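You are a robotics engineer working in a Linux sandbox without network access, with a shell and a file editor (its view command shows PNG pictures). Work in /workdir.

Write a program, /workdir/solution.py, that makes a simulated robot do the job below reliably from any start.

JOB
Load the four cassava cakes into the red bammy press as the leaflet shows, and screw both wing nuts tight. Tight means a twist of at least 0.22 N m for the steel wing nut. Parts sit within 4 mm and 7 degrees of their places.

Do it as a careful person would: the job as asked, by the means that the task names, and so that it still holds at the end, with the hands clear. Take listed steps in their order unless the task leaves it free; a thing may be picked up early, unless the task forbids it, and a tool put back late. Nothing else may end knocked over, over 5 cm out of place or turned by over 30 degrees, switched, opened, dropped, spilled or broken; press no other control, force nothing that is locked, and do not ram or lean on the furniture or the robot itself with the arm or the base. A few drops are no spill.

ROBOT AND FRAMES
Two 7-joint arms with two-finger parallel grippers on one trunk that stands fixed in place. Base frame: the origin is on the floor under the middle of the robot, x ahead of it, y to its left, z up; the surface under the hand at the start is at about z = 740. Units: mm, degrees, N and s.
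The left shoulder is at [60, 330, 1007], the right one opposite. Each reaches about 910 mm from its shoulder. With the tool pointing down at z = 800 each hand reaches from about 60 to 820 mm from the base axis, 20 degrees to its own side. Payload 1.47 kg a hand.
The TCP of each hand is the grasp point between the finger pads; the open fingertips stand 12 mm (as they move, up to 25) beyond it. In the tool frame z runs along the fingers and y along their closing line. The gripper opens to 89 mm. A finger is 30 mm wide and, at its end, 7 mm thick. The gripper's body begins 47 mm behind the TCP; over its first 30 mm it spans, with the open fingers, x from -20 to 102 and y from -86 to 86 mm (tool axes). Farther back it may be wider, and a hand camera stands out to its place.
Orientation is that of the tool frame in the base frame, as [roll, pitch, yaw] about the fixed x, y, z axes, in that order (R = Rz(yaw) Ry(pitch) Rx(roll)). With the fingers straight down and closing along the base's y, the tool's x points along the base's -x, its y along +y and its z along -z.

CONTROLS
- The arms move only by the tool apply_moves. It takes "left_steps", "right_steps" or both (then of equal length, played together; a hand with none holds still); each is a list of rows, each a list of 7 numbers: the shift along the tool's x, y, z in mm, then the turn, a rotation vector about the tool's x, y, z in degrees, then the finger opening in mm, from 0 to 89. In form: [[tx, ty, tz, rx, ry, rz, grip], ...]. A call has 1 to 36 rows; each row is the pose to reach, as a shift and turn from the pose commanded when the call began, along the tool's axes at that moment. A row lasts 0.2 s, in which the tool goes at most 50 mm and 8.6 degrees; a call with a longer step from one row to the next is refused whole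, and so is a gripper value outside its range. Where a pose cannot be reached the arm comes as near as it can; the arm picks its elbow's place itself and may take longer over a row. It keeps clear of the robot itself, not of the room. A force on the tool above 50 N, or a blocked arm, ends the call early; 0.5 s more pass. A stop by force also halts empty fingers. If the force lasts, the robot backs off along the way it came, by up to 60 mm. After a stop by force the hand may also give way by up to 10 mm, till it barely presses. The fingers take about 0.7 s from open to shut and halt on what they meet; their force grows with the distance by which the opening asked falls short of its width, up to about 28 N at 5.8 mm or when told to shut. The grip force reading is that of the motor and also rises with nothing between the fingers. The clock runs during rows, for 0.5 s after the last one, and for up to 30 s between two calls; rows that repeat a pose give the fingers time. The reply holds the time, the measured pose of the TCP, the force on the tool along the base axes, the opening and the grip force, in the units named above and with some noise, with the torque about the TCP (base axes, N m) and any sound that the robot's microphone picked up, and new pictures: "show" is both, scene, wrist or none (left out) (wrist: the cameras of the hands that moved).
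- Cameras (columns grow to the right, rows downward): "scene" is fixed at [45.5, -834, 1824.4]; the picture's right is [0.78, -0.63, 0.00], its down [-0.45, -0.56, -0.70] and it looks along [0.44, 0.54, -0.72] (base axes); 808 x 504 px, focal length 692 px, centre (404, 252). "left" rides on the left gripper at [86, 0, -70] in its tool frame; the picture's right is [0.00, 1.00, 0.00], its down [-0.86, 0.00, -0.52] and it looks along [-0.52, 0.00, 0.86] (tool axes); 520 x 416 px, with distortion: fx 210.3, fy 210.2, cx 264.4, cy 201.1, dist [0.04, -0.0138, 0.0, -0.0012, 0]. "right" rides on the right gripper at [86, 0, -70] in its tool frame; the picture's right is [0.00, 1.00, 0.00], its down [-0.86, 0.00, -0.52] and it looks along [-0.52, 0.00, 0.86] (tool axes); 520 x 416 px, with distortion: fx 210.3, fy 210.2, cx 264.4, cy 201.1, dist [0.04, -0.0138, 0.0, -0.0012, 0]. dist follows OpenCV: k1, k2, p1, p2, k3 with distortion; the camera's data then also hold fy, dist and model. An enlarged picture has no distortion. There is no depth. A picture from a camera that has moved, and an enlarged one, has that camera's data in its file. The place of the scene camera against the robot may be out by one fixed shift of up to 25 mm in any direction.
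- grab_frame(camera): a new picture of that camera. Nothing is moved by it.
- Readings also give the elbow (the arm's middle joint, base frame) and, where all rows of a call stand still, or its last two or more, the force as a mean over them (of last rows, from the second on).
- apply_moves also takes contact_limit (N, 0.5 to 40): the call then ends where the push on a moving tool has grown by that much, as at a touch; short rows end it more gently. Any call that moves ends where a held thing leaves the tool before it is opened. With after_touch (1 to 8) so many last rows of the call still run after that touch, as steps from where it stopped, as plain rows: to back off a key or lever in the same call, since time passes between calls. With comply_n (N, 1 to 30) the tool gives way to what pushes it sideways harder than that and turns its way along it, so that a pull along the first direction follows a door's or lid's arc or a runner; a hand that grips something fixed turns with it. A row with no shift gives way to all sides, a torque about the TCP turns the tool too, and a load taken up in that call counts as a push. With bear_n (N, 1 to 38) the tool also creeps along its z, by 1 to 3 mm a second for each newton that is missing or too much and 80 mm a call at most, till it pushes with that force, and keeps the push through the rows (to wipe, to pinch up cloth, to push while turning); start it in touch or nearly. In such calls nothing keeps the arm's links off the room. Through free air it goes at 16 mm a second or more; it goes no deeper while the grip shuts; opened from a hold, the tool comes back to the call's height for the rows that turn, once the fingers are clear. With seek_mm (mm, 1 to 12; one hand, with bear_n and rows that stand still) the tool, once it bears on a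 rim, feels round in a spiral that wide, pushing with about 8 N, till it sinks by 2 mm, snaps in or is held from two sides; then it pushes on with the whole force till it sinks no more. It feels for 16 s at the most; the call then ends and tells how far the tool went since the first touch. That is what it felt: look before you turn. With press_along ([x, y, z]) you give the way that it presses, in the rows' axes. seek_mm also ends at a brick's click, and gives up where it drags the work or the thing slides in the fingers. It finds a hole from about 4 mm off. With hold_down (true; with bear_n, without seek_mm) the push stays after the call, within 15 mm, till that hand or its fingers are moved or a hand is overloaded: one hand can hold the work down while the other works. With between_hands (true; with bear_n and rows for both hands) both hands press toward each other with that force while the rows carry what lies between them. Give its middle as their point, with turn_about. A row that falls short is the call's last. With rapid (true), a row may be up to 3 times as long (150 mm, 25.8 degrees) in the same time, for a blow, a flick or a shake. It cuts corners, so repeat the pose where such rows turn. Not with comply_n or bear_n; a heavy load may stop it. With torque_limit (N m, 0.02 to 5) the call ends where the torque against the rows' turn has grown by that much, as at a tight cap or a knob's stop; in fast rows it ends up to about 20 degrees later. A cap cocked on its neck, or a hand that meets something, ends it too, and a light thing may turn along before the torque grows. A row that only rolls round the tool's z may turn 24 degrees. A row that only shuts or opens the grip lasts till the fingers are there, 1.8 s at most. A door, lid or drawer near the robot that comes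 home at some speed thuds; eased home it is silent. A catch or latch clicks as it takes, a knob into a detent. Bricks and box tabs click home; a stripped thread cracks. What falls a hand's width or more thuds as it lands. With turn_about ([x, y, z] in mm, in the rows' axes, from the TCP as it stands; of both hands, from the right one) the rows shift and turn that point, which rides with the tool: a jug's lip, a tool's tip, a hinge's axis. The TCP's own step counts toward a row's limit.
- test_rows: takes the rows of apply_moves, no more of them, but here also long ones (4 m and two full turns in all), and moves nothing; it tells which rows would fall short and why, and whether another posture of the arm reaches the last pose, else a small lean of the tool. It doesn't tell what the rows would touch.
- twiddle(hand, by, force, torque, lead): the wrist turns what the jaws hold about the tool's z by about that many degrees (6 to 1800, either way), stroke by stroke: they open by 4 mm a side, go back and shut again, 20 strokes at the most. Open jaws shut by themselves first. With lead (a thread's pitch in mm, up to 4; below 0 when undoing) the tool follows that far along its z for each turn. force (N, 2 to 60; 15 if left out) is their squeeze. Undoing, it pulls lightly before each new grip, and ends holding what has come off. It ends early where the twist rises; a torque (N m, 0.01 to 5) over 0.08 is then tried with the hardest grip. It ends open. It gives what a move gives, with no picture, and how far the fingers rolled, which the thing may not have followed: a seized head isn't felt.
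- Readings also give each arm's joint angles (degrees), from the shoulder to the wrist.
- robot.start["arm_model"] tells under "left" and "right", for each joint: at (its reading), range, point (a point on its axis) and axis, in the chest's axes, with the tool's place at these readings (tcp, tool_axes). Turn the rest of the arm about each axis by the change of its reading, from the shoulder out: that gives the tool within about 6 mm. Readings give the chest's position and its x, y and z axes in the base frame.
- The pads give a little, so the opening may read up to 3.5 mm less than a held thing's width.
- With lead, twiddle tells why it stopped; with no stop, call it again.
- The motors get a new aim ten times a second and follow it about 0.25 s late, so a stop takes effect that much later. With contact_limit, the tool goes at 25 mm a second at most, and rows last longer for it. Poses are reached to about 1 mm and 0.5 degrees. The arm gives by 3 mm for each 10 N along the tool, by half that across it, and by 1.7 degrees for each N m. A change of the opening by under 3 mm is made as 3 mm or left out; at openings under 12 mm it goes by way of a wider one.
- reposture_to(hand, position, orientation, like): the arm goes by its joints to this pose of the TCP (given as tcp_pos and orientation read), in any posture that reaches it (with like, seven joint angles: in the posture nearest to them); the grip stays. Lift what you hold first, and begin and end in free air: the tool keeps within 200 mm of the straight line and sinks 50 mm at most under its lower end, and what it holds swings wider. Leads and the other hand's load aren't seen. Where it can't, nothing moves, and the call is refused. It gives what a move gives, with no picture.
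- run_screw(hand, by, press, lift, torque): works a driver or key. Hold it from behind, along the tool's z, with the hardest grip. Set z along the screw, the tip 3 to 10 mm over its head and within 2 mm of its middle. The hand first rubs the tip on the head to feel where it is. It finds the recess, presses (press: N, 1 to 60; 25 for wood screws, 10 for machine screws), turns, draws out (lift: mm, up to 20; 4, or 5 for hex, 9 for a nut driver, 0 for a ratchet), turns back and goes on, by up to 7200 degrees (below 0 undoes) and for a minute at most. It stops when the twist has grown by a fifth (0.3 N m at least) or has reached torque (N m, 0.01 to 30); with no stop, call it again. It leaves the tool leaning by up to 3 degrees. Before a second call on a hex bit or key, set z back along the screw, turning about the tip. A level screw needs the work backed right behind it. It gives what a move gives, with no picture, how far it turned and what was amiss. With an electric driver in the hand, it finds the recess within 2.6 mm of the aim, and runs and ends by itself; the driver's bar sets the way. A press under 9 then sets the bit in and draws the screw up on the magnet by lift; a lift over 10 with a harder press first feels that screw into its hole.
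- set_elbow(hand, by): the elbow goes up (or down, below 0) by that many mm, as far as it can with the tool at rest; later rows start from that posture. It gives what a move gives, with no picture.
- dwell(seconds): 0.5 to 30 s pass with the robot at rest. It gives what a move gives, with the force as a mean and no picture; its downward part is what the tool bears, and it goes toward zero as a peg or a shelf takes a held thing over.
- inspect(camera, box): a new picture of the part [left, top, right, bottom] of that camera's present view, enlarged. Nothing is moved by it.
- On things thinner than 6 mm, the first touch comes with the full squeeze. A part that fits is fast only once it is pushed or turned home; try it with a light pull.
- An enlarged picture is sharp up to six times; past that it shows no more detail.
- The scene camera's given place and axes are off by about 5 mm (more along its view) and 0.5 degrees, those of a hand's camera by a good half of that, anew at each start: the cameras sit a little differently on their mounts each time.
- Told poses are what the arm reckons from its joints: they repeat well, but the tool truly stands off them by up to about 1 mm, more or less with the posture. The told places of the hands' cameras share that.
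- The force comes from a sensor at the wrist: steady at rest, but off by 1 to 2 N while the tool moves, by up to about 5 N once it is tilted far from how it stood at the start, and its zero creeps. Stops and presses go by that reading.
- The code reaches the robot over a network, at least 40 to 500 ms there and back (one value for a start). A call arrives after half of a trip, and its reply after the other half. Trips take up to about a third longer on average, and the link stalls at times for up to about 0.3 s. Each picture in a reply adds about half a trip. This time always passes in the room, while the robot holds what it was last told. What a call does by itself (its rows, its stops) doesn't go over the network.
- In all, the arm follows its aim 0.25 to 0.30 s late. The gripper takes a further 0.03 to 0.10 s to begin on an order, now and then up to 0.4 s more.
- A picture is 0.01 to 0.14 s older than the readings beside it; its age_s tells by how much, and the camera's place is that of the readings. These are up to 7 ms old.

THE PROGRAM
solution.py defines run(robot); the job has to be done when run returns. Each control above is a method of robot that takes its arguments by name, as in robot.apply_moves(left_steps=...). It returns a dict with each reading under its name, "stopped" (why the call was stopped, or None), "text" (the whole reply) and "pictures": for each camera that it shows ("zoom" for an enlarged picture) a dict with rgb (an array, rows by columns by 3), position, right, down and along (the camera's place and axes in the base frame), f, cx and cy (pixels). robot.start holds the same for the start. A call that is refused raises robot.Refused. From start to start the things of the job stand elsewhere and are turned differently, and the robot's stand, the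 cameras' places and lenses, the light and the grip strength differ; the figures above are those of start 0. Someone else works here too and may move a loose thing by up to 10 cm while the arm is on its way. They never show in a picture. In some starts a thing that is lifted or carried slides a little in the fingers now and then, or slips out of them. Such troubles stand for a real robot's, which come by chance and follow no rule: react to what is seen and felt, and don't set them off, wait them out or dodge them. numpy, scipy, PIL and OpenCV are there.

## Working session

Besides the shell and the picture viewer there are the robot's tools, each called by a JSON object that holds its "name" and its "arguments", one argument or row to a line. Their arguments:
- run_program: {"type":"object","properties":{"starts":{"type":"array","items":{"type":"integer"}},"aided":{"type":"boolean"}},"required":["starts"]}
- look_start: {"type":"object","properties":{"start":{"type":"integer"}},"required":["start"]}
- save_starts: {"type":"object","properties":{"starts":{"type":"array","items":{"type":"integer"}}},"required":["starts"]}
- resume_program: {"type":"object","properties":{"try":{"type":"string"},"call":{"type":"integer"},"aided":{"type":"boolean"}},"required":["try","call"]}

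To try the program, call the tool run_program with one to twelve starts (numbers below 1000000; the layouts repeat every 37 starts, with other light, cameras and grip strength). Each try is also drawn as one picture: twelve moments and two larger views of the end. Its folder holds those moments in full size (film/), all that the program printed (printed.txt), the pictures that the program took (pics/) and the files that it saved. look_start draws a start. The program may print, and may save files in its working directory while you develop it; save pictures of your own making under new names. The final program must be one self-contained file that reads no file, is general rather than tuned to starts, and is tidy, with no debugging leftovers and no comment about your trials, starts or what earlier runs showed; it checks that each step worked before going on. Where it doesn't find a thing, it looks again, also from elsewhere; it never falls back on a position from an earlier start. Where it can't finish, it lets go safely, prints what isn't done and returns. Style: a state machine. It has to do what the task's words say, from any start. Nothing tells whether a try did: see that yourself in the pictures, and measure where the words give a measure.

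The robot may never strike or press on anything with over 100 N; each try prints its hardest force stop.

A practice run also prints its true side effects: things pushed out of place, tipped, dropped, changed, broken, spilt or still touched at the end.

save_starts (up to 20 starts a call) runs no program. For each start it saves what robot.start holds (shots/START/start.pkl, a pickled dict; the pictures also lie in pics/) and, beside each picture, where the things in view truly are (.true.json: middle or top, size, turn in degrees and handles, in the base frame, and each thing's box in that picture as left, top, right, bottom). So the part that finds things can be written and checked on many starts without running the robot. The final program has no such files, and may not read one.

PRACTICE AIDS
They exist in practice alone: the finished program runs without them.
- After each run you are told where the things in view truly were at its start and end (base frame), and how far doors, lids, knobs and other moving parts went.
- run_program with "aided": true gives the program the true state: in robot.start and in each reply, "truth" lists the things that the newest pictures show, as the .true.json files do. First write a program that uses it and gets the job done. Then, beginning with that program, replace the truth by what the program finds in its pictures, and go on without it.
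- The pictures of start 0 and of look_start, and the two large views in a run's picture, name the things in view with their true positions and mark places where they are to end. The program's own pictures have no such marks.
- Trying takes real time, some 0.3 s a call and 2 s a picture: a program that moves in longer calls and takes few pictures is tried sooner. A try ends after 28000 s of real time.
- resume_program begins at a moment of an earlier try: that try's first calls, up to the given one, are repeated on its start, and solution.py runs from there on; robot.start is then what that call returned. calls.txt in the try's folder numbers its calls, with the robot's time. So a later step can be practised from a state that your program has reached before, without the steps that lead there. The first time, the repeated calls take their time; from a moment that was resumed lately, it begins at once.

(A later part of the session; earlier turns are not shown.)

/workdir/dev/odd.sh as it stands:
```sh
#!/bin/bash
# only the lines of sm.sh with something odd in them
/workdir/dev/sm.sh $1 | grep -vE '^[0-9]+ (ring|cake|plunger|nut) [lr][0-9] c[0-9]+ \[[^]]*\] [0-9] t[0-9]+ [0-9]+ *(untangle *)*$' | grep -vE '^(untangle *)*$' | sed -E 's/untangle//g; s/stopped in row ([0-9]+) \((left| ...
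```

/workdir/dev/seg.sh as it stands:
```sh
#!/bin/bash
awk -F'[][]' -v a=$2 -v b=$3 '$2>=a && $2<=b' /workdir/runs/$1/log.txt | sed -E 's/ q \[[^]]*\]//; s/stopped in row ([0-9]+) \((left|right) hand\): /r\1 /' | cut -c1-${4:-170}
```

{"name": "run_program", "arguments": {
  "starts": [127,128,129,113,114,117,124,125,89,79,152,159],
  "aided": true
}}

```text
start 127: the program ran to its end; ended at 925 s after 447 calls; force stops 0; side effects: none; picture: runs/028_start127/film.png
truly, at the start (base frame, mm): press ring middle [616.0, 221.0, 758.0], turned -129.0 degrees; cassava cake middle [539.0, -430.0, 755.0], turned -90.0 degrees; wooden plunger middle [716.0, 129.0, 760.0], turned -85.0 degrees; press ring middle [627.0, 102.0, 758.0], turned -137.0 degrees; cassava cake middle [539.0, -510.0, 755.0], turned -90.0 degrees; wooden plunger middle [758.0, -49.0, 760.0], turned -114.0 degrees; press ring middle [722.0, 269.0, 758.0], turned 44.0 degrees; cassava cake middle [619.0, -430.0, 755.0], turned -90.0 degrees; wooden plunger middle [741.0, -177.0, 760.0], turned -52.0 degrees; press ring middle [545.0, 167.0, 758.0], turned 44.0 degrees; cassava cake middle [619.0, -510.0, 755.0], turned -90.0 degrees; wooden plunger middle [778.0, -266.0, 760.0], turned -104.0 degrees; press bar middle [451.0, -42.0, 749.0], turned -101.0 degrees; steel wing nut middle [776.0, 64.0, 751.0], turned -115.0 degrees; steel wing nut middle [778.0, -409.0, 749.0], turned -83.0 degrees
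truly, at the end (base frame, mm): press ring middle [665.0, -43.0, 778.0], turned -147.0 degrees; wooden plunger middle [666.0, -43.0, 802.0], turned -95.0 degrees; press ring middle [665.0, -174.0, 778.0], turned -146.0 degrees; wooden plunger middle [663.0, -240.0, 802.0], turned -133.0 degrees; press ring middle [664.0, -108.0, 778.0], turned 14.0 degrees; cassava cake middle [665.0, -44.0, 771.0], turned -61.0 degrees; wooden plunger middle [665.0, -108.0, 802.0], turned -42.0 degrees; press ring middle [663.0, -240.0, 778.0], turned -5.0 degrees; wooden plunger middle [665.0, -174.0, 802.0], turned -95.0 degrees; press bar middle [663.0, -141.0, 831.0], turned -90.0 degrees; steel wing nut middle [664.0, 12.0, 851.0], turned 128.0 degrees; steel wing nut middle [664.0, -294.0, 851.0], turned 72.0 degrees; leaflet middle [962.0, -141.0, 873.0], turned -90.0 degrees
The press is loaded and both nuts are tight.
real 992 867 calls 447

start 128: the program ran to its end; ended at 918 s after 449 calls; force stops 0; side effects: none; picture: runs/028_start128/film.png
truly, at the start (base frame, mm): press ring middle [710.0, 321.0, 758.0], turned 110.0 degrees; cassava cake middle [504.0, -376.0, 755.0], turned -124.0 degrees; wooden plunger middle [569.0, 94.0, 760.0], turned -120.0 degrees; press ring middle [655.0, 186.0, 758.0], turned -64.0 degrees; cassava cake middle [459.0, -442.0, 755.0], turned -124.0 degrees; wooden plunger middle [645.0, 68.0, 760.0], turned 145.0 degrees; press ring middle [748.0, 245.0, 758.0], turned 138.0 degrees; cassava cake middle [570.0, -420.0, 755.0], turned -124.0 degrees; wooden plunger middle [664.0, -202.0, 760.0], turned -102.0 degrees; press ring middle [452.0, 48.0, 758.0], turned 125.0 degrees; cassava cake middle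 [525.0, -487.0, 755.0], turned -124.0 degrees; wooden plunger middle [702.0, -261.0, 760.0], turned -91.0 degrees; press bar middle [412.0, -185.0, 749.0], turned -116.0 degrees; steel wing nut middle [507.0, 264.0, 749.0], turned -31.0 degrees; steel wing nut middle [685.0, -329.0, 749.0], turned 128.0 degrees
truly, at the end (base frame, mm): press ring middle [594.0, -174.0, 778.0], turned 70.0 degrees; wooden plunger middle [593.0, -240.0, 802.0], turned -151.0 degrees; press ring middle [594.0, -42.0, 778.0], turned -84.0 degrees; wooden plunger middle [593.0, -109.0, 802.0], turned 135.0 degrees; press ring middle [593.0, -108.0, 778.0], turned 107.0 degrees; wooden plunger middle [594.0, -42.0, 802.0], turned -81.0 degrees; press ring middle [593.0, -241.0, 778.0], turned 93.0 degrees; wooden plunger middle [595.0, -174.0, 802.0], turned -80.0 degrees; press bar middle [593.0, -141.0, 831.0], turned -90.0 degrees; steel wing nut middle [593.0, -294.0, 851.0], turned 17.0 degrees; steel wing nut middle [593.0, 12.0, 851.0], turned 37.0 degrees; leaflet middle [892.0, -141.0, 873.0], turned -90.0 degrees; blue enamel tray middle [514.0, -431.0, 746.0], turned -124.0 degrees
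The press is loaded and both nuts are tight.
real 971 844 calls 449

start 129: the program ran to its end; ended at 813 s after 410 calls; force stops 0; side effects: none; picture: runs/028_start129/film.png
truly, at the start (base frame, mm): press ring middle [466.0, 146.0, 758.0], turned 145.0 degrees; cassava cake middle [531.0, -504.0, 755.0], turned -72.0 degrees; wooden plunger middle [634.0, 148.0, 760.0], turned 153.0 degrees; press ring middle [585.0, 25.0, 758.0], turned -99.0 degrees; cassava cake middle [555.0, -581.0, 755.0], turned -72.0 degrees; wooden plunger middle [700.0, -94.0, 760.0], turned -70.0 degrees; press ring middle [733.0, 14.0, 758.0], turned -43.0 degrees; cassava cake middle [607.0, -480.0, 755.0], turned -72.0 degrees; wooden plunger middle [669.0, -182.0, 760.0], turned -86.0 degrees; press ring middle [762.0, 111.0, 758.0], turned 3.0 degrees; cassava cake middle [631.0, -556.0, 755.0], turned -72.0 degrees; wooden plunger middle [689.0, -341.0, 760.0], turned -78.0 degrees; press bar middle [406.0, -250.0, 749.0], turned -87.0 degrees; steel wing nut middle [489.0, -67.0, 749.0], turned -31.0 degrees; steel wing nut middle [734.0, -418.0, 751.0], turned -61.0 degrees
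truly, at the end (base frame, mm): press ring middle [593.0, -246.0, 778.0], turned 100.0 degrees; cassava cake middle [593.0, -246.0, 771.0], turned -34.0 degrees; wooden plunger middle [634.0, 148.0, 760.0], turned 153.0 degrees; press ring middle [594.0, -180.0, 778.0], turned -120.0 degrees; cassava cake middle [592.0, -312.0, 771.0], turned -46.0 degrees; wooden plunger middle [700.0, -94.0, 760.0], turned -70.0 degrees; press ring middle [593.0, -311.0, 778.0], turned -103.0 degrees; cassava cake middle [594.0, -180.0, 780.0], turned -46.0 degrees; wooden plunger middle [669.0, -182.0, 760.0], turned -86.0 degrees; press ring middle [593.0, -113.0, 778.0], turned -36.0 degrees; cassava cake middle [594.0, -114.0, 771.0], turned -47.0 degrees; wooden plunger middle [689.0, -341.0, 760.0], turned -78.0 degrees; press bar middle [406.0, -250.0, 749.0], turned -87.0 degrees; steel wing nut middle [489.0, -67.0, 749.0], turned -31.0 degrees; steel wing nut middle [734.0, -418.0, 751.0], turned -61.0 degrees; blue enamel tray middle [581.0, -530.0, 746.0], turned -72.0 degrees
Step 'set_in' did not work out: the cake does not go in
Step 'set_in' did not work out: the cake does not go in
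Step 'set_in' did not work out: the cake does not go in
Step 'set_in' did not work out: the cake does not go in
Step 'set_in' did not work out: the cake does not go in
Not done: cake 3 is not in its place; plunger 1 is not in its place; plunger 2 is not in its place; plunger 3 is not in its place; plunger 4 is not in its place; bar 1 is not in its place; nut 1 is not in its place; nut 2 is not in its place; nut 1 is not tight; nut 2 is not tight.
real 836 650 calls 410

start 113: the program ran to its end; ended at 663 s after 314 calls; force stops 0; side effects: none; picture: runs/028_start113/film.png
truly, at the start (base frame, mm): press ring middle [418.0, 189.0, 758.0], turned -44.0 degrees; cassava cake middle [559.0, -435.0, 755.0], turned -118.0 degrees; wooden plunger middle [686.0, 30.0, 760.0], turned -91.0 degrees; press ring middle [502.0, 79.0, 758.0], turned -72.0 degrees; cassava cake middle [522.0, -506.0, 755.0], turned -118.0 degrees; wooden plunger middle [744.0, 117.0, 760.0], turned -21.0 degrees; press ring middle [573.0, 273.0, 758.0], turned -170.0 degrees; cassava cake middle [630.0, -473.0, 755.0], turned -118.0 degrees; wooden plunger middle [740.0, -115.0, 760.0], turned -59.0 degrees; press ring middle [681.0, 169.0, 758.0], turned 145.0 degrees; cassava cake middle [593.0, -544.0, 755.0], turned -118.0 degrees; wooden plunger middle [709.0, -287.0, 760.0], turned -95.0 degrees; press bar middle [429.0, -227.0, 749.0], turned 86.0 degrees; steel wing nut middle [759.0, 192.0, 749.0], turned -41.0 degrees; steel wing nut middle [674.0, -346.0, 751.0], turned -72.0 degrees
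truly, at the end (base frame, mm): press ring middle [593.0, -174.0, 778.0], turned -84.0 degrees; cassava cake middle [593.0, -173.0, 771.0], turned -96.0 degrees; wooden plunger middle [686.0, 30.0, 760.0], turned -91.0 degrees; press ring middle [593.0, -240.0, 778.0], turned -102.0 degrees; cassava cake middle [593.0, -43.0, 771.0], turned -80.0 degrees; wooden plunger middle [744.0, 117.0, 760.0], turned -21.0 degrees; press ring middle [592.0, -108.0, 778.0], turned 153.0 degrees; cassava cake middle [592.0, -108.0, 779.0], turned -92.0 degrees; wooden plunger middle [740.0, -115.0, 760.0], turned -59.0 degrees; press ring middle [593.0, -42.0, 778.0], turned 124.0 degrees; cassava cake middle [595.0, -241.0, 771.0], turned -83.0 degrees; wooden plunger middle [709.0, -287.0, 760.0], turned -95.0 degrees; press bar middle [429.0, -227.0, 749.0], turned 86.0 degrees; steel wing nut middle [759.0, 192.0, 749.0], turned -41.0 degrees; steel wing nut middle [674.0, -346.0, 751.0], turned -72.0 degrees; blue enamel tray middle [576.0, -490.0, 746.0], turned -118.0 degrees
Not done: cake 3 is not in its place; plunger 1 is not in its place; plunger 2 is not in its place; plunger 3 is not in its place; plunger 4 is not in its place; bar 1 is not in its place; nut 1 is not in its place; nut 2 is not in its place; nut 1 is not tight; nut 2 is not tight.
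real 748 523 calls 314

start 114: the program ran to its end; ended at 945 s after 483 calls; force stops 0; side effects: none; picture: runs/028_start114/film.png
truly, at the start (base frame, mm): press ring middle [480.0, 267.0, 758.0], turned 132.0 degrees; cassava cake middle [550.0, -336.0, 755.0], turned -84.0 degrees; wooden plunger middle [676.0, 87.0, 760.0], turned -75.0 degrees; press ring middle [563.0, 172.0, 758.0], turned -3.0 degrees; cassava cake middle [558.0, -416.0, 755.0], turned -84.0 degrees; wooden plunger middle [723.0, -27.0, 760.0], turned -61.0 degrees; press ring middle [605.0, 254.0, 758.0], turned 123.0 degrees; cassava cake middle [630.0, -328.0, 755.0], turned -84.0 degrees; wooden plunger middle [675.0, -95.0, 760.0], turned -78.0 degrees; press ring middle [764.0, 204.0, 758.0], turned -33.0 degrees; cassava cake middle [638.0, -408.0, 755.0], turned -84.0 degrees; wooden plunger middle [679.0, -198.0, 760.0], turned -78.0 degrees; press bar middle [473.0, 5.0, 749.0], turned -72.0 degrees; steel wing nut middle [826.0, 305.0, 749.0], turned -84.0 degrees; steel wing nut middle [737.0, -274.0, 751.0], turned -75.0 degrees
truly, at the end (base frame, mm): press ring middle [593.0, 29.0, 778.0], turned 112.0 degrees; wooden plunger middle [593.0, -38.0, 802.0], turned -85.0 degrees; press ring middle [592.0, -38.0, 778.0], turned -23.0 degrees; wooden plunger middle [594.0, 29.0, 802.0], turned -56.0 degrees; press ring middle [594.0, -103.0, 778.0], turned 93.0 degrees; wooden plunger middle [595.0, -169.0, 802.0], turned -77.0 degrees; press ring middle [594.0, -170.0, 778.0], turned -63.0 degrees; wooden plunger middle [595.0, -103.0, 802.0], turned -69.0 degrees; press bar middle [593.0, -71.0, 831.0], turned -90.0 degrees; steel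 wing nut middle [593.0, 82.0, 851.0], turned -51.0 degrees; steel wing nut middle [593.0, -224.0, 851.0], turned 20.0 degrees; leaflet middle [892.0, -71.0, 873.0], turned -90.0 degrees; blue enamel tray middle [594.0, -372.0, 746.0], turned -84.0 degrees
Step 'carry' did not work out: stopped in row 2 (right hand): the held thing left the tool; the commanded pose is now the measured one
Step 'carry' did not work out: stopped in row 4 (right hand): the held thing left the tool; the commanded pose is now the measured one
Step 'fetch' did not work out: the fingers missed the cake
Step 'carry' did not work out: stopped in row 15 (left hand): the held thing left the tool; the commanded pose is now the measured one
The press is loaded and both nuts are tight.
real 960 828 calls 483

start 117: the program ran to its end; ended at 835 s after 434 calls; force stops 0; side effects: none; picture: runs/028_start117/film.png
truly, at the start (base frame, mm): press ring middle [373.0, 29.0, 758.0], turned 83.0 degrees; cassava cake middle [620.0, -506.0, 755.0], turned -99.0 degrees; wooden plunger middle [821.0, 106.0, 760.0], turned 81.0 degrees; press ring middle [608.0, 23.0, 758.0], turned -157.0 degrees; cassava cake middle [607.0, -585.0, 755.0], turned -99.0 degrees; wooden plunger middle [664.0, -310.0, 760.0], turned -77.0 degrees; press ring middle [594.0, 246.0, 758.0], turned -137.0 degrees; cassava cake middle [699.0, -519.0, 755.0], turned -99.0 degrees; wooden plunger middle [714.0, -135.0, 760.0], turned -65.0 degrees; press ring middle [685.0, 68.0, 758.0], turned 16.0 degrees; cassava cake middle [686.0, -598.0, 755.0], turned -99.0 degrees; wooden plunger middle [677.0, -56.0, 760.0], turned -94.0 degrees; press bar middle [467.0, -306.0, 749.0], turned 111.0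 degrees; steel wing nut middle [486.0, -147.0, 749.0], turned -169.0 degrees; steel wing nut middle [717.0, -405.0, 751.0], turned -93.0 degrees
truly, at the end (base frame, mm): press ring middle [592.0, -245.0, 778.0], turned 44.0 degrees; cassava cake middle [595.0, -114.0, 771.0], turned -56.0 degrees; wooden plunger middle [591.0, -245.0, 802.0], turned 51.0 degrees; press ring middle [592.0, -310.0, 778.0], turned 173.0 degrees; wooden plunger middle [595.0, -113.0, 802.0], turned -57.0 degrees; press ring middle [594.0, -113.0, 778.0], turned -170.0 degrees; cassava cake middle [592.0, -312.0, 771.0], turned -77.0 degrees; wooden plunger middle [591.0, -178.0, 802.0], turned -64.0 degrees; press ring middle [592.0, -179.0, 778.0], turned -5.0 degrees; cassava cake middle [592.0, -247.0, 771.0], turned -61.0 degrees; wooden plunger middle [592.0, -310.0, 802.0], turned -114.0 degrees; press bar middle [593.0, -213.0, 831.0], turned 90.0 degrees; steel wing nut middle [593.0, -59.0, 851.0], turned 70.0 degrees; steel wing nut middle [593.0, -365.0, 851.0], turned -18.0 degrees; leaflet middle [892.0, -212.0, 873.0], turned -90.0 degrees
The press is loaded and both nuts are tight.
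real 885 759 calls 434

start 124: the program ran to its end; ended at 833 s after 404 calls; force stops 0; side effects: none; picture: runs/028_start124/film.png
truly, at the start (base frame, mm): press ring middle [553.0, 128.0, 758.0], turned 90.0 degrees; cassava cake middle [695.0, -472.0, 755.0], turned -73.0 degrees; wooden plunger middle [764.0, 28.0, 760.0], turned 131.0 degrees; press ring middle [707.0, 274.0, 758.0], turned 65.0 degrees; cassava cake middle [718.0, -549.0, 755.0], turned -73.0 degrees; wooden plunger middle [748.0, 179.0, 760.0], turned 32.0 degrees; press ring middle [611.0, 208.0, 758.0], turned 18.0 degrees; cassava cake middle [771.0, -449.0, 755.0], turned -73.0 degrees; wooden plunger middle [781.0, -100.0, 760.0], turned -74.0 degrees; press ring middle [677.0, 69.0, 758.0], turned 77.0 degrees; cassava cake middle [795.0, -525.0, 755.0], turned -73.0 degrees; wooden plunger middle [743.0, -236.0, 760.0], turned -112.0 degrees; press bar middle [532.0, -153.0, 749.0], turned -89.0 degrees; steel wing nut middle [854.0, 146.0, 749.0], turned 38.0 degrees; steel wing nut middle [779.0, -326.0, 751.0], turned -90.0 degrees
truly, at the end (base frame, mm): press ring middle [663.0, -175.0, 778.0], turned 59.0 degrees; cassava cake middle [664.0, -44.0, 771.0], turned -24.0 degrees; wooden plunger middle [764.0, 28.0, 760.0], turned 131.0 degrees; press ring middle [664.0, -43.0, 778.0], turned 123.0 degrees; cassava cake middle [664.0, -241.0, 781.0], turned -49.0 degrees; wooden plunger middle [753.0, 184.0, 760.0], turned 31.0 degrees; press ring middle [664.0, -241.0, 778.0], turned -73.0 degrees; cassava cake middle [664.0, -174.0, 771.0], turned -52.0 degrees; wooden plunger middle [781.0, -100.0, 760.0], turned -74.0 degrees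; press ring middle [665.0, -109.0, 778.0], turned 87.0 degrees; cassava cake middle [664.0, -109.0, 771.0], turned -33.0 degrees; wooden plunger middle [743.0, -236.0, 760.0], turned -112.0 degrees; press bar middle [532.0, -153.0, 749.0], turned -89.0 degrees; steel wing nut middle [854.0, 146.0, 749.0], turned 38.0 degrees; steel wing nut middle [779.0, -326.0, 751.0], turned -90.0 degrees; blue enamel tray middle [745.0, -499.0, 746.0], turned -73.0 degrees
Step 'carry' did not work out: stopped in row 5 (left hand): the held thing left the tool; the commanded pose is now the measured one
Step 'carry' did not work out: stopped in row 16 (left hand): the held thing left the tool; the commanded pose is now the measured one
Not done: cake 1 is not in its place; plunger 1 is not in its place; plunger 2 is not in its place; plunger 3 is not in its place; plunger 4 is not in its place; bar 1 is not in its place; nut 1 is not in its place; nut 2 is not in its place; nut 1 is not tight; nut 2 is not tight.
real 902 663 calls 404

start 125: the program ran to its end; ended at 991 s after 468 calls; force stops 0; side effects: none; picture: runs/028_start125/film.png
truly, at the start (base frame, mm): press ring middle [713.0, 216.0, 758.0], turned -165.0 degrees; cassava cake middle [570.0, -549.0, 755.0], turned -73.0 degrees; wooden plunger middle [536.0, 49.0, 760.0], turned 29.0 degrees; press ring middle [402.0, 27.0, 758.0], turned 123.0 degrees; cassava cake middle [593.0, -625.0, 755.0], turned -73.0 degrees; wooden plunger middle [667.0, -91.0, 760.0], turned -104.0 degrees; press ring middle [554.0, 149.0, 758.0], turned -126.0 degrees; cassava cake middle [647.0, -526.0, 755.0], turned -73.0 degrees; wooden plunger middle [700.0, -243.0, 760.0], turned -60.0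 degrees; press ring middle [702.0, 23.0, 758.0], turned -84.0 degrees; cassava cake middle [670.0, -602.0, 755.0], turned -73.0 degrees; wooden plunger middle [676.0, -334.0, 760.0], turned -121.0 degrees; press bar middle [439.0, -228.0, 749.0], turned 65.0 degrees; steel wing nut middle [768.0, 100.0, 749.0], turned 128.0 degrees; steel wing nut middle [495.0, -471.0, 749.0], turned -128.0 degrees
truly, at the end (base frame, mm): press ring middle [594.0, -113.0, 778.0], turned 164.0 degrees; wooden plunger middle [595.0, -113.0, 802.0], turned 8.0 degrees; press ring middle [594.0, -310.0, 778.0], turned 82.0 degrees; wooden plunger middle [594.0, -246.0, 802.0], turned -114.0 degrees; press ring middle [594.0, -179.0, 778.0], turned -157.0 degrees; wooden plunger middle [595.0, -178.0, 802.0], turned -49.0 degrees; press ring middle [594.0, -245.0, 778.0], turned -144.0 degrees; wooden plunger middle [595.0, -310.0, 802.0], turned -121.0 degrees; press bar middle [594.0, -211.0, 833.0], turned 90.0 degrees; steel wing nut middle [593.0, -365.0, 851.0], turned 62.0 degrees; steel wing nut middle [593.0, -59.0, 856.0], turned -149.0 degrees; leaflet middle [892.0, -212.0, 873.0], turned -90.0 degrees
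Step 'release' did not work out: the left arm fell 5 mm and 1 degrees short
The press is loaded and both nuts are tight.
real 1021 891 calls 468

start 89: the program ran to its end; ended at 983 s after 471 calls; force stops 0; side effects: none; picture: runs/028_start89/film.png
truly, at the start (base frame, mm): press ring middle [528.0, 76.0, 758.0], turned 132.0 degrees; cassava cake middle [599.0, -589.0, 755.0], turned -115.0 degrees; wooden plunger middle [530.0, -78.0, 760.0], turned 97.0 degrees; press ring middle [603.0, 32.0, 758.0], turned -97.0 degrees; cassava cake middle [564.0, -661.0, 755.0], turned -115.0 degrees; wooden plunger middle [702.0, 74.0, 760.0], turned 50.0 degrees; press ring middle [792.0, 121.0, 758.0], turned -175.0 degrees; cassava cake middle [671.0, -623.0, 755.0], turned -115.0 degrees; wooden plunger middle [724.0, -343.0, 760.0], turned -87.0 degrees; press ring middle [691.0, -87.0, 758.0], turned -115.0 degrees; cassava cake middle [637.0, -695.0, 755.0], turned -115.0 degrees; wooden plunger middle [663.0, -390.0, 760.0], turned -117.0 degrees; press bar middle [447.0, -274.0, 749.0], turned -96.0 degrees; steel wing nut middle [659.0, -163.0, 749.0], turned 64.0 degrees; steel wing nut middle [683.0, -467.0, 751.0], turned -77.0 degrees
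truly, at the end (base frame, mm): press ring middle [592.0, -315.0, 778.0], turned 105.0 degrees; wooden plunger middle [593.0, -381.0, 802.0], turned 64.0 degrees; press ring middle [592.0, -249.0, 778.0], turned -125.0 degrees; wooden plunger middle [591.0, -314.0, 802.0], turned 0.0 degrees; press ring middle [594.0, -183.0, 778.0], turned -176.0 degrees; wooden plunger middle [591.0, -248.0, 802.0], turned -78.0 degrees; press ring middle [593.0, -382.0, 778.0], turned -145.0 degrees; wooden plunger middle [594.0, -183.0, 802.0], turned -101.0 degrees; press bar middle [592.0, -283.0, 831.0], turned -90.0 degrees; steel wing nut middle [593.0, -130.0, 851.0], turned 165.0 degrees; steel wing nut middle [593.0, -436.0, 852.0], turned -171.0 degrees; leaflet middle [892.0, -283.0, 873.0], turned -90.0 degrees
Step 'carry' did not work out: stopped in row 6 (right hand): the held thing left the tool; the commanded pose is now the measured one
Step 'carry' did not work out: stopped in row 21 (right hand): the held thing left the tool; the commanded pose is now the measured one
Step 'fetch' did not work out: the fingers missed the nut
The press is loaded and both nuts are tight.
real 1002 869 calls 471

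start 79: the program ran to its end; ended at 1151 s after 491 calls; force stops 0; side effects: none; picture: runs/028_start79/film.png
truly, at the start (base frame, mm): press ring middle [676.0, 221.0, 758.0], turned -105.0 degrees; cassava cake middle [627.0, -384.0, 755.0], turned -116.0 degrees; wooden plunger middle [627.0, 286.0, 760.0], turned -138.0 degrees; press ring middle [651.0, 88.0, 758.0], turned 52.0 degrees; cassava cake middle [593.0, -456.0, 755.0], turned -116.0 degrees; wooden plunger middle [775.0, 67.0, 760.0], turned -129.0 degrees; press ring middle [725.0, 125.0, 758.0], turned 136.0 degrees; cassava cake middle [700.0, -419.0, 755.0], turned -116.0 degrees; wooden plunger middle [759.0, -19.0, 760.0], turned -80.0 degrees; press ring middle [455.0, 233.0, 758.0], turned -39.0 degrees; cassava cake middle [665.0, -491.0, 755.0], turned -116.0 degrees; wooden plunger middle [735.0, -276.0, 760.0], turned -98.0 degrees; press bar middle [531.0, -95.0, 749.0], turned -88.0 degrees; steel wing nut middle [616.0, 165.0, 749.0], turned 62.0 degrees; steel wing nut middle [767.0, -342.0, 751.0], turned -91.0 degrees
truly, at the end (base frame, mm): press ring middle [663.0, -43.0, 778.0], turned -122.0 degrees; cassava cake middle [665.0, -43.0, 771.0], turned -85.0 degrees; wooden plunger middle [663.0, -43.0, 802.0], turned -168.0 degrees; press ring middle [664.0, -175.0, 778.0], turned 42.0 degrees; wooden plunger middle [666.0, -110.0, 802.0], turned -147.0 degrees; press ring middle [665.0, -110.0, 778.0], turned 121.0 degrees; cassava cake middle [666.0, -109.0, 771.0], turned -84.0 degrees; wooden plunger middle [664.0, -240.0, 802.0], turned -110.0 degrees; press ring middle [664.0, -240.0, 778.0], turned -88.0 degrees; wooden plunger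 middle [665.0, -175.0, 802.0], turned -88.0 degrees; press bar middle [663.0, -141.0, 831.0], turned -90.0 degrees; steel wing nut middle [664.0, 12.0, 851.0], turned -68.0 degrees; steel wing nut middle [664.0, -294.0, 851.0], turned -31.0 degrees; leaflet middle [962.0, -141.0, 873.0], turned -90.0 degrees
Step 'fetch' did not work out: the right arm fell 6 mm and 1 degrees short
The press is loaded and both nuts are tight.
real 1140 1013 calls 491

start 152: the program ran to its end; ended at 1089 s after 479 calls; force stops 0; side effects: none; picture: runs/028_start152/film.png
truly, at the start (base frame, mm): press ring middle [674.0, 148.0, 758.0], turned -150.0 degrees; cassava cake middle [614.0, -441.0, 755.0], turned -106.0 degrees; wooden plunger middle [703.0, -32.0, 760.0], turned -105.0 degrees; press ring middle [597.0, 107.0, 758.0], turned 2.0 degrees; cassava cake middle [592.0, -518.0, 755.0], turned -106.0 degrees; wooden plunger middle [791.0, 86.0, 760.0], turned -172.0 degrees; press ring middle [756.0, 187.0, 758.0], turned 34.0 degrees; cassava cake middle [691.0, -463.0, 755.0], turned -106.0 degrees; wooden plunger middle [535.0, -327.0, 760.0], turned 44.0 degrees; press ring middle [658.0, 42.0, 758.0], turned -111.0 degrees; cassava cake middle [669.0, -540.0, 755.0], turned -106.0 degrees; wooden plunger middle [439.0, -351.0, 760.0], turned 64.0 degrees; press bar middle [482.0, -95.0, 749.0], turned -88.0 degrees; steel wing nut middle [540.0, 183.0, 749.0], turned -160.0 degrees; steel wing nut middle [752.0, -376.0, 751.0], turned -67.0 degrees
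truly, at the end (base frame, mm): press ring middle [629.0, -78.0, 778.0], turned -171.0 degrees; wooden plunger middle [629.0, -210.0, 802.0], turned -115.0 degrees; press ring middle [629.0, -275.0, 778.0], turned -37.0 degrees; wooden plunger middle [629.0, -145.0, 802.0], turned 168.0 degrees; press ring middle [628.0, -144.0, 778.0], turned 4.0 degrees; wooden plunger middle [629.0, -78.0, 802.0], turned 63.0 degrees; press ring middle [629.0, -210.0, 778.0], turned -131.0 degrees; wooden plunger middle [629.0, -275.0, 802.0], turned 75.0 degrees; press bar middle [628.0, -177.0, 831.0], turned -90.0 degrees; steel wing nut middle [628.0, -24.0, 851.0], turned 86.0 degrees; steel wing nut middle [628.0, -330.0, 851.0], turned 34.0 degrees; leaflet middle [927.0, -177.0, 873.0], turned -90.0 degrees; blue enamel tray middle [641.0, -491.0, 746.0], turned -106.0 degrees
The press is loaded and both nuts are tight.
real 1067 942 calls 479

start 159: the program ran to its end; ended at 1078 s after 538 calls; force stops 0; side effects: none; picture: runs/028_start159/film.png
truly, at the start (base frame, mm): press ring middle [431.0, 262.0, 758.0], turned 8.0 degrees; cassava cake middle [558.0, -381.0, 755.0], turned -114.0 degrees; wooden plunger middle [799.0, 136.0, 760.0], turned 165.0 degrees; press ring middle [591.0, 166.0, 758.0], turned 109.0 degrees; cassava cake middle [526.0, -454.0, 755.0], turned -114.0 degrees; wooden plunger middle [685.0, -72.0, 760.0], turned -90.0 degrees; press ring middle [372.0, 52.0, 758.0], turned -40.0 degrees; cassava cake middle [632.0, -413.0, 755.0], turned -114.0 degrees; wooden plunger middle [681.0, -204.0, 760.0], turned -52.0 degrees; press ring middle [707.0, 74.0, 758.0], turned -95.0 degrees; cassava cake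 middle [599.0, -486.0, 755.0], turned -114.0 degrees; wooden plunger middle [663.0, -262.0, 760.0], turned -70.0 degrees; press bar middle [388.0, -177.0, 749.0], turned -59.0 degrees; steel wing nut middle [514.0, -105.0, 749.0], turned -6.0 degrees; steel wing nut middle [740.0, -351.0, 751.0], turned -80.0 degrees; blue enamel tray middle [579.0, -433.0, 746.0], turned -114.0 degrees
truly, at the end (base frame, mm): press ring middle [593.0, -240.0, 778.0], turned 11.0 degrees; cassava cake middle [593.0, -242.0, 771.0], turned -91.0 degrees; wooden plunger middle [592.0, -108.0, 802.0], turned 148.0 degrees; press ring middle [592.0, -42.0, 778.0], turned 86.0 degrees; cassava cake middle [592.0, -175.0, 771.0], turned -78.0 degrees; wooden plunger middle [592.0, -239.0, 802.0], turned -100.0 degrees; press ring middle [592.0, -108.0, 778.0], turned -64.0 degrees; cassava cake middle [593.0, -109.0, 771.0], turned -76.0 degrees; wooden plunger middle [592.0, -42.0, 802.0], turned -35.0 degrees; press ring middle [593.0, -175.0, 778.0], turned 180.0 degrees; cassava cake middle [592.0, -42.0, 771.0], turned -78.0 degrees; wooden plunger middle [594.0, -175.0, 802.0], turned -60.0 degrees; press bar middle [592.0, -141.0, 831.0], turned -90.0 degrees; steel wing nut middle [593.0, 12.0, 851.0], turned 108.0 degrees; steel wing nut middle [593.0, -294.0, 852.0], turned 135.0 degrees; leaflet middle [894.0, -140.0, 873.0], turned -91.0 degrees
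Step 'carry' did not work out: stopped in row 10 (left hand): the held thing left the tool; the commanded pose is now the measured one
Step 'carry' did not work out: stopped in row 6 (left hand): the held thing left the tool; the commanded pose is now the measured one
Step 'carry' did not work out: stopped in row 6 (right hand): the held thing left the tool; the commanded pose is now the measured one
Step 'fetch' did not work out: the fingers missed the cake
The press is loaded and both nuts are tight.
real 1152 984 calls 538
```

```bash
cd /workdir; dev/odd.sh 028 | sed -E 's/@[0-9]+ stud [^;]*;//g' | cut -c1-330 | awk '/^==/{c=0} {c++} c<=16'
```

```text
== /workdir/runs/028_start113
34 missing [] 
34 ring l3 c13 [681 167 758 ] 0 t0 0 pick@36:[1, 3, 0] 
64 ring r0 c13 [503 78 758 ] 0 t0 0 tgt@74:0.92,[-1.3, -2.3, -0.1] 
80 ring r1 c13 [419 188 758 ] 0 t0 0 tgt@87:0.8,[-1.5, -2.3, -0.0] 
109 cake r2 c16 [629 -474 755 ] 0 t0 0 tgt@120:0.88,[-1.3, -2.5, 0.5] slot@128:cake2,0.49 NUDGE@128 @133 nudged: left 15.7; slot@136:cake2,0.3 SEARCH@136 slot@138:cake0,0.55 slot@138:cake2,0.71 NUDGE@138 @140 nudged: left 15.1; slot@143:cake2,0.43 SEARCH@143 slot@145:cake0,0.12 slot@145:cake2,0.71 NUDGE@145 @150 nudged: left 14.
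165 missing ['cake'] slot@167:cake0,0.41 slot@167:cake2,0.52 slot@167:cake3,0.61 
167 missing ['cake'] slot@169:cake0,0.16 slot@169:cake2,0.52 slot@169:cake3,0.23 
169 missing ['cake'] 
225 missing ['cake'] 
246 missing ['cake'] 
266 missing ['cake'] 
286 missing ['cake'] 
310 missing []
== /workdir/runs/028_start114
35 missing [] 
35 ring l2 c13 [566 172 758 ] 0 t0 0 pick@37:[-4, 0, 0] 
116 cake r0 c16 [633 -328 755 ] 0 t0 0 @124 TROUBLE LEFT r2; SEARCH@126 tgt@128:0.0,[0.0, 0.0, 0.0] slot@128:cake0,0.0 tgt@128:0.0,[0.0, 0.0, 0.0] slot@128:cake2,0.0 tgt@128:0.0,[0.0, 0.0, 0.0] slot@128:cake3,0.0 
128 missing [] 
128 cake r0 c17 [631 -328 755 ] 0 t0 0 @136 TROUBLE LEFT r4; tgt@139:0.85,[2.3, -0.9, 0.4] 
164 cake r3 c16 [637 -408 755 ] 0 t0 0 @172 TROUBLE the fingers missed the cake; SEARCH@174 tgt@176:0.0,[0.0, 0.0, 0.0] slot@176:cake3,0.0 
176 missing [] 
247 bar r0 c18 [475 6 749 ] 0 t0 0   @262 wiggled: off [-0.01 0.3 -1.47]; 
282 nut lN c69 [824 304 748] 91 t20 42 @290 TROUBLE LEFT r15; SEARCH@292 slot@294:nut1,0.0 
294 missing [] 
294 nut lN c121 [741 280 749] 92 t0 59 held@301:0.92,[-2, -2, 2],35.5 @303 set down: left 0.5; 
306 nut l1 c3 [624 235 751 ] 0 t0 0 turn@375:1752/1747F turn@425:1589/1584F turn@442:463/469F turn@467:537/764T turn@478:24/1138T REVIEW@480
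== /workdir/runs/028_start117
33 missing [] 
165 plunger r2 c20 [713 -137 760 ] 0 t5 5 held@172:0.79,[-1, 0, 1],3.5 
226 bar r0 c20 [466 -305 749 ] 0 t0 0   @241 wiggled: off [-0.12 -0.01 -1.64]; slot@244:bar0,0.72 
256 nut rN c37 [485 -146 749 ] 90 t5 58 held@264:0.88,[-1, 0, 2],26.2 @266 set down: left -0.1; 
269 nut r1 c0 [417 -97 751 ] 0 t0 0 turn@325:1774/1769F turn@368:1458/1453F turn@394:800/801F turn@411:360/783T turn@421:81/1122T turn@430:23/898T REVIEW@432
== /workdir/runs/028_start124
34 missing [] 
46 ring l3 c18 [705 272 758 ] 0 t5 5 @53 TROUBLE LEFT r5; SEARCH@55 slot@57:ring0,0.0 slot@57:ring1,0.0 slot@57:ring3,0.0 
57 missing [] 
57 ring l3 c20 [692 266 758 ] 0 t5 5 @63 TROUBLE LEFT r16; SEARCH@65 slot@67:ring0,0.0 slot@67:ring1,0.07 slot@67:ring3,0.16 
67 missing [] 
67 ring l3 c22 [733 147 763] 16 t0 16 slot@80:ring3,0.35 SEARCH@80 slot@82:ring0,0.2 slot@82:ring1,0.15 slot@82:ring3,0.42 
82 missing [] 
97 ring r3 c17 [663 -43 781] 9 t5 12 held@105:0.49,[2, 2, -1],9.2 
161 cake r0 c16 [716 -549 755 ] 0 t5 5 slot@179:cake0,0.31 NUDGE@179 @184 nudged: left 18.9; tgt@187:0.69,[1.1, 0.3, 2.1] slot@187:cake0,0.47 SEARCH@187 slot@189:cake0,0.47 NUDGE@189 @194 nudged: left 19.7; slot@197:cake0,0.42 SEARCH@197 slot@199:cake0,0.45 NUDGE@199 @201 nudged: left 19.0; slot@204:cake0,0.54 SEARCH@204 slot@20
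214 missing ['cake'] slot@216:cake0,0.5 slot@216:cake2,0.77 
216 missing ['cake'] slot@218:cake0,0.41 slot@218:cake2,0.4 
218 missing ['cake'] 
218 cake r2 c22 [793 -526 755 ] 0 t20 20 @228 new goal (None, array([601.78, 156.39, 777.91]), 22); SEARCH@234 tgt@236:0.0,[0.0, 0.0, 0.0] slot@236:cake0,0.0 tgt@236:0.0,[0.0, 0.0, 0.0] slot@236:cake2,0.0 
236 missing ['cake'] tgt@238:0.0,[0.0, 0.0, 0.0] slot@238:cake0,0.0 tgt@238:0.0,[0.0, 0.0, 0.0] slot@238:cake2,0.0 
238 missing ['cake'] tgt@241:0.0,[0.0, 0.0, 0.0] slot@241:cake0,0.0 tgt@241:0.0,[0.0, 0.0, 0.0] slot@241:cake2,0.0 
== /workdir/runs/028_start125
35 missing [] 
35 ring l3 c15 [712 215 758 ] 0 t5 5 lowered:@49[0.6, -0.1, 6.6] sought:@50[-0.9, 1.4, 0.1] @52 TROUBLE the left arm fell 5 mm and 1 degrees short; SEARCH@54 slot@56:ring0,0.26 slot@56:ring1,0.19 slot@56:ring2,0.21 
56 missing [] 
56 ring r2 c13 [400 26 758 ] 0 t0 0 pick@60:[0, 0, 0]False 
130 cake r2 c16 [669 -601 755 ] 0 t0 0 slot@145:cake2,0.78 NUDGE@145 @151 nudged: left 0.9; 
227 bar r0 c21 [437 -228 749 ] 0 t0 0   @242 wiggled: off [ 0.08 0.69 -1.63]; 
245 nut rN c65 [494 -470 749] 96 t5 58 held@253:0.86,[-1, 0, 2],26.6 @255 set down: left 0.1; 
270 nut lN c149 [766 101 749] 89 t10 61 held@278:0.89,[0, 0, 0],37.3 @280 set down: left 0.9; 
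283 nut r0 c16 [604 95 751 ] 0 t0 0 pick@287:[0, 0, 0]False 
287 nut lN c154 [615 107 748] 123 t30 58 held@295:0.94,[-2, -1, 0],33.5 @297 set down: left 0.3; 
300 nut r0 c24 [595 84 751 ] 0 t0 0 nutq@318:0.72 turn@382:2571/2566F turn@427:1722/2427T turn@437:128/2028T turn@446:24/815T turn@455:27/2085T turn@464:26/876T REVIEW@466
== /workdir/runs/028_start127
35 missing [] 
50 ring l2 c19 [722 269 758 ] 0 t20 20 lowered:@61[0.5, -0.5, 6.7] sought:@62[-0.4, 0.7, -0.1] 
95 cake r3 c16 [619 -428 755 ] 0 t5 5 tgt@105:0.87,[-2.3, -0.2, 0.3] 
142 cake r2 c16 [538 -509 755 ] 0 t0 0 slot@159:cake2,0.79 NUDGE@159 @164 nudged: left 0.4; 
230 bar r0 c20 [450 -41 749 ] 0 t0 0   @247 wiggled: off [ 0.02 0.09 -1.83]; 
264 nut rN c55 [777 -406 749] 93 t10 58 held@273:0.86,[0, 0, 2],21.3 @275 set down: left 0.3; 
278 nut r0 c0 [492 -138 751 ] 0 t0 0 turn@335:1661/1656F turn@384:1586/1581F turn@410:714/807T turn@432:433/1228T turn@442:24/1033T REVIEW@444 slot@447:bar0,0.72
== /workdir/runs/028_start128
35 missing [] 
155 plunger r3 c20 [667 -200 760 ] 0 t10 10 pick@157:[-5, -1, 0] 
218 bar r0 c20 [411 -183 749 ] 0 t0 0   @235 wiggled: off [ 0.1 0.66 -1.75]; slot@238:bar0,0.73 
238 nut lN c43 [508 266 748] 94 t10 58 held@246:0.89,[-1, 0, 2],20.9 @248 set down: left 1.0; 
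269 nut rN c44 [684 -329 749] 90 t5 58 held@276:0.9,[-1, 0, 1],26.3 @278 set down: left 0.8; 
281 nut l1 c1 [416 -113 751 ] 0 t0 0 turn@339:1565/1560F turn@385:1812/1807F turn@413:761/947T turn@426:292/1272T turn@435:69/1125T turn@445:25/995T REVIEW@447
== /workdir/runs/028_start129
36 missing [] 
112 cake r2 c17 [609 -480 755 ] 0 t0 0 slot@127:cake2,0.4 NUDGE@127 @131 nudged: left 18.7; tgt@134:0.59,[0.6, -0.4, 0.5] slot@134:cake2,0.49 SEARCH@134 slot@136:cake1,0.16 slot@136:cake2,0.38 NUDGE@136 @141 nudged: left 18.4; slot@144:cake2,0.5 SEARCH@144 slot@146:cake1,0.28 slot@146:cake2,0.41 NUDGE@146 @148 nudged: left 18.0;
161 missing [] 
176 cake r2 c16 [631 -556 755 ] 0 t0 0 lowered:@187[0.2, -0.3, 11.1] @187 TROUBLE the cake does not go in; held@190:0.92,[1, 1, -1],4.5 lowered:@195[0.6, 0.5, 6.3] @195 TROUBLE the cake does not go in; @196 new goal (None, array([502.06, 89.3 , 773.94]), 2); held@198:0.44,[-2, -1, -3],3.6 
202 cake r2 c16 [502 88 751 ] 0 t0 0 lowered:@216[-0.0, -0.2, 7.3] @216 TROUBLE the cake does not go in; held@219:0.57,[11, 1, 11],13.0 @219 new goal (2, array([ 594.45, -180.55, 825.85]), 13); held@221:0.36,[0, 0, 0],0.6 @221 new goal (None, array([411.91, 56.93, 785.86]), 12); held@223:0.38,[1, 0, -1],3.0 
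227 cake r2 c16 [411 51 751 ] 0 t0 0 lowered:@241[0.8, 0.3, 9.6] @241 TROUBLE the cake does not go in; held@244:0.93,[0, 0, -2],5.1 lowered:@246[-0.3, -0.1, 5.2] @246 TROUBLE the cake does not go in; @247 new goal (None, array([504.71, 90.97, 771.72]), 7); held@249:0.95,[-1, 0, -2],3.3 @251 set down: left 0.3; 
269 cake lN c39 [556 -85 806] 66 t38 23 pick@272:[0, 0, 0]False SEARCH@272 slot@274:cake2,0.28 NUDGE@274 @280 nudged: left 19.2; slot@283:cake2,0.55 SEARCH@283 slot@285:cake2,0.49 NUDGE@285 @290 nudged: left 18.9; slot@293:cake2,0.37 SEARCH@293 slot@295:cake2,0.42 NUDGE@295 @300 nudged: left 18.0; slot@303:cake2,0.47 SEARCH@303 
315 missing [] 
315 cake lN c42 [560 -88 815] 66 t38 22 pick@318:[0, 0, 0]False SEARCH@318 slot@320:cake2,0.35 
320 missing ['cake'] slot@322:cake2,0.64 
322 missing ['cake'] slot@324:cake2,0.55 
324 missing ['cake'] 
346 missing ['cake'] 
367 missing ['cake'] 
387 missing ['cake'] 
== /workdir/runs/028_start152
35 missing [] 
98 cake r0 c17 [613 -440 755 ] 0 t0 0 slot@114:cake0,0.62 NUDGE@114 @120 nudged: left 0.0; 
142 cake r1 c16 [590 -517 755 ] 0 t0 0 slot@160:cake1,0.68 NUDGE@160 @166 nudged: left 0.4; 
243 bar r0 c19 [482 -94 749 ] 0 t0 0   @261 wiggled: off [ 0.11 0.33 -1.85]; 
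280 nut lN c43 [539 183 749] 90 t5 58 held@292:0.86,[-1, -1, 0],25.7 @294 set down: left 0.3; 
297 nut r1 c5 [536 147 751 ] 0 t0 0 turn@357:1573/1568F turn@413:1723/1717F turn@430:364/359F turn@452:531/638T turn@466:208/1105T turn@475:31/940T REVIEW@477 slot@479:bar0,0.64
== /workdir/runs/028_start159
34 missing [] 
34 ring l3 c13 [589 164 758 ] 0 t0 0 @40 TROUBLE LEFT r10; SEARCH@42 slot@44:ring0,0.0 slot@44:ring1,0.0 slot@44:ring2,0.0 slot@44:ring3,0.0 
44 missing [] 
61 ring l2 c15 [705 74 758 ] 0 t5 5 @70 TROUBLE LEFT r6; SEARCH@72 slot@74:ring0,0.7 slot@74:ring1,0.52 slot@74:ring2,0.36 
74 missing [] 
88 ring r0 c14 [431 259 758 ] 0 t5 5 @95 TROUBLE LEFT r6; SEARCH@97 slot@99:ring0,0.0 slot@99:ring1,0.0 
99 missing [] 
99 ring lN c34 [745 130 766] 90 t20 20 held@107:0.89,[-1, 1, 2],89.8 @109 set down: left 0.2; 
112 ring lN c34 [459 264 765] 89 t30 58 @122 set down: left 0.2; 
145 ring lN c30 [614 164 765] 90 t30 58 @155 set down: left 0.2; 
209 cake r1 c17 [599 -486 755 ] 0 t0 0 @216 TROUBLE the fingers missed the cake; SEARCH@218 tgt@220:0.0,[0.0, 0.0, 0.0] slot@220:cake1,0.0 tgt@220:0.0,[0.0, 0.0, 0.0] slot@220:cake3,0.0 
220 missing [] 
284 plunger r1 c24 [662 -262 760 ] 0 t5 5 slot@299:plunger1,0.74 
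312 bar r0 c21 [388 -177 749 ] 0 t0 0   @330 wiggled: off [ 0.37 0.3 -2.31]; slot@333:bar0,0.65 
349 nut lN c136 [513 -105 749 ] 93 t5 29 held@359:0.83,[-1, -1, 1],118.9 @361 set down: left 0.0; 
== /workdir/runs/028_start79
34 missing [] 
34 ring l3 c18 [676 217 758 ] 0 t5 5 pick@36:[-1, 3, 0] 
64 ring r0 c17 [457 229 758 ] 0 t0 0 @67 TROUBLE the right arm fell 6 mm and 1 degrees short; 
69 ring r0 c17 [457 229 758 ] 0 t0 0 pick@71:[-2, 3, 0] 
128 cake r1 c16 [664 -489 755 ] 0 t0 0 slot@146:cake1,0.68 NUDGE@146 @152 nudged: left 0.2; 
178 missing [] 
195 plunger l3 c20 [629 288 760 ] 0 t10 10 pick@199:[-4, -2, 0] 
212 plunger l2 c25 [778 69 760 ] 0 t20 20 pick@215:[-4, -2, 0] lowered:@226[-0.5, -0.3, 12.9] sought:@227[3.3, -2.3, -4.0] 
258 bar r0 c20 [531 -94 749 ] 0 t0 0   lowered:@272[-0.3, 0.0, 2.3] @274 wiggled: off [-0.97 -0.08 2.28]; slot@277:bar0,0.68 
292 nut lN c40 [616 166 748] 91 t5 58 held@300:0.9,[-1, 1, 0],26.9 @302 set down: left 0.2; 
305 nut l1 c10 [606 162 751 ] 0 t0 0 turn@354:1182/1632T turn@388:1048/1516T turn@410:556/551F turn@440:896/890F turn@462:552/608T turn@476:203/1009T turn@486:24/1007T REVIEW@488 slot@491:bar0,0.72
== /workdir/runs/028_start89
34 missing [] 
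62 ring r1 c13 [527 74 758 ] 0 t0 0 @68 TROUBLE LEFT r6; SEARCH@70 slot@72:ring1,0.0 slot@72:ring3,0.0 
72 missing [] 
84 ring lN c17 [789 118 758 ] 0 t20 20 pick@87:[3, 2, 0] @95 set down: left 0.6; 
178 plunger r0 c20 [530 -80 760 ] 0 t5 5 held@185:0.78,[-1, 0, 5],0.7 
233 bar r0 c19 [445 -275 749 ] 0 t0 0   held@243:0.8,[0, 0, 6],4.3 @250 wiggled: off [ 0.49 0.23 -1.19]; slot@253:bar0,0.7 
269 nut rN c91 [658 -164 749] 91 t5 58 @276 TROUBLE LEFT r21; SEARCH@278 slot@280:nut1,0.0 
280 missing [] 
280 nut rN c48 [571 -20 747] 123 t0 1 held@287:0.74,[-1, 0, 0],123.3 @289 set down: left 0.1; 
292 nut lN c107 [536 21 748] 89 t5 59 @299 TROUBLE the fingers missed the nut; SEARCH@301 slot@303:nut1,0.0 
303 missing [] 
303 nut lN c111 [519 28 748] 90 t5 59 held@310:0.93,[-2, -1, 1],30.5 @312 set down: left 0.1; 
315 nut r1 c0 [538 19 751 ] 0 t0 0 turn@377:1835/1844F turn@422:1557/1552F turn@448:832/1290T turn@458:103/1289T turn@467:24/1010T REVIEW@469
```

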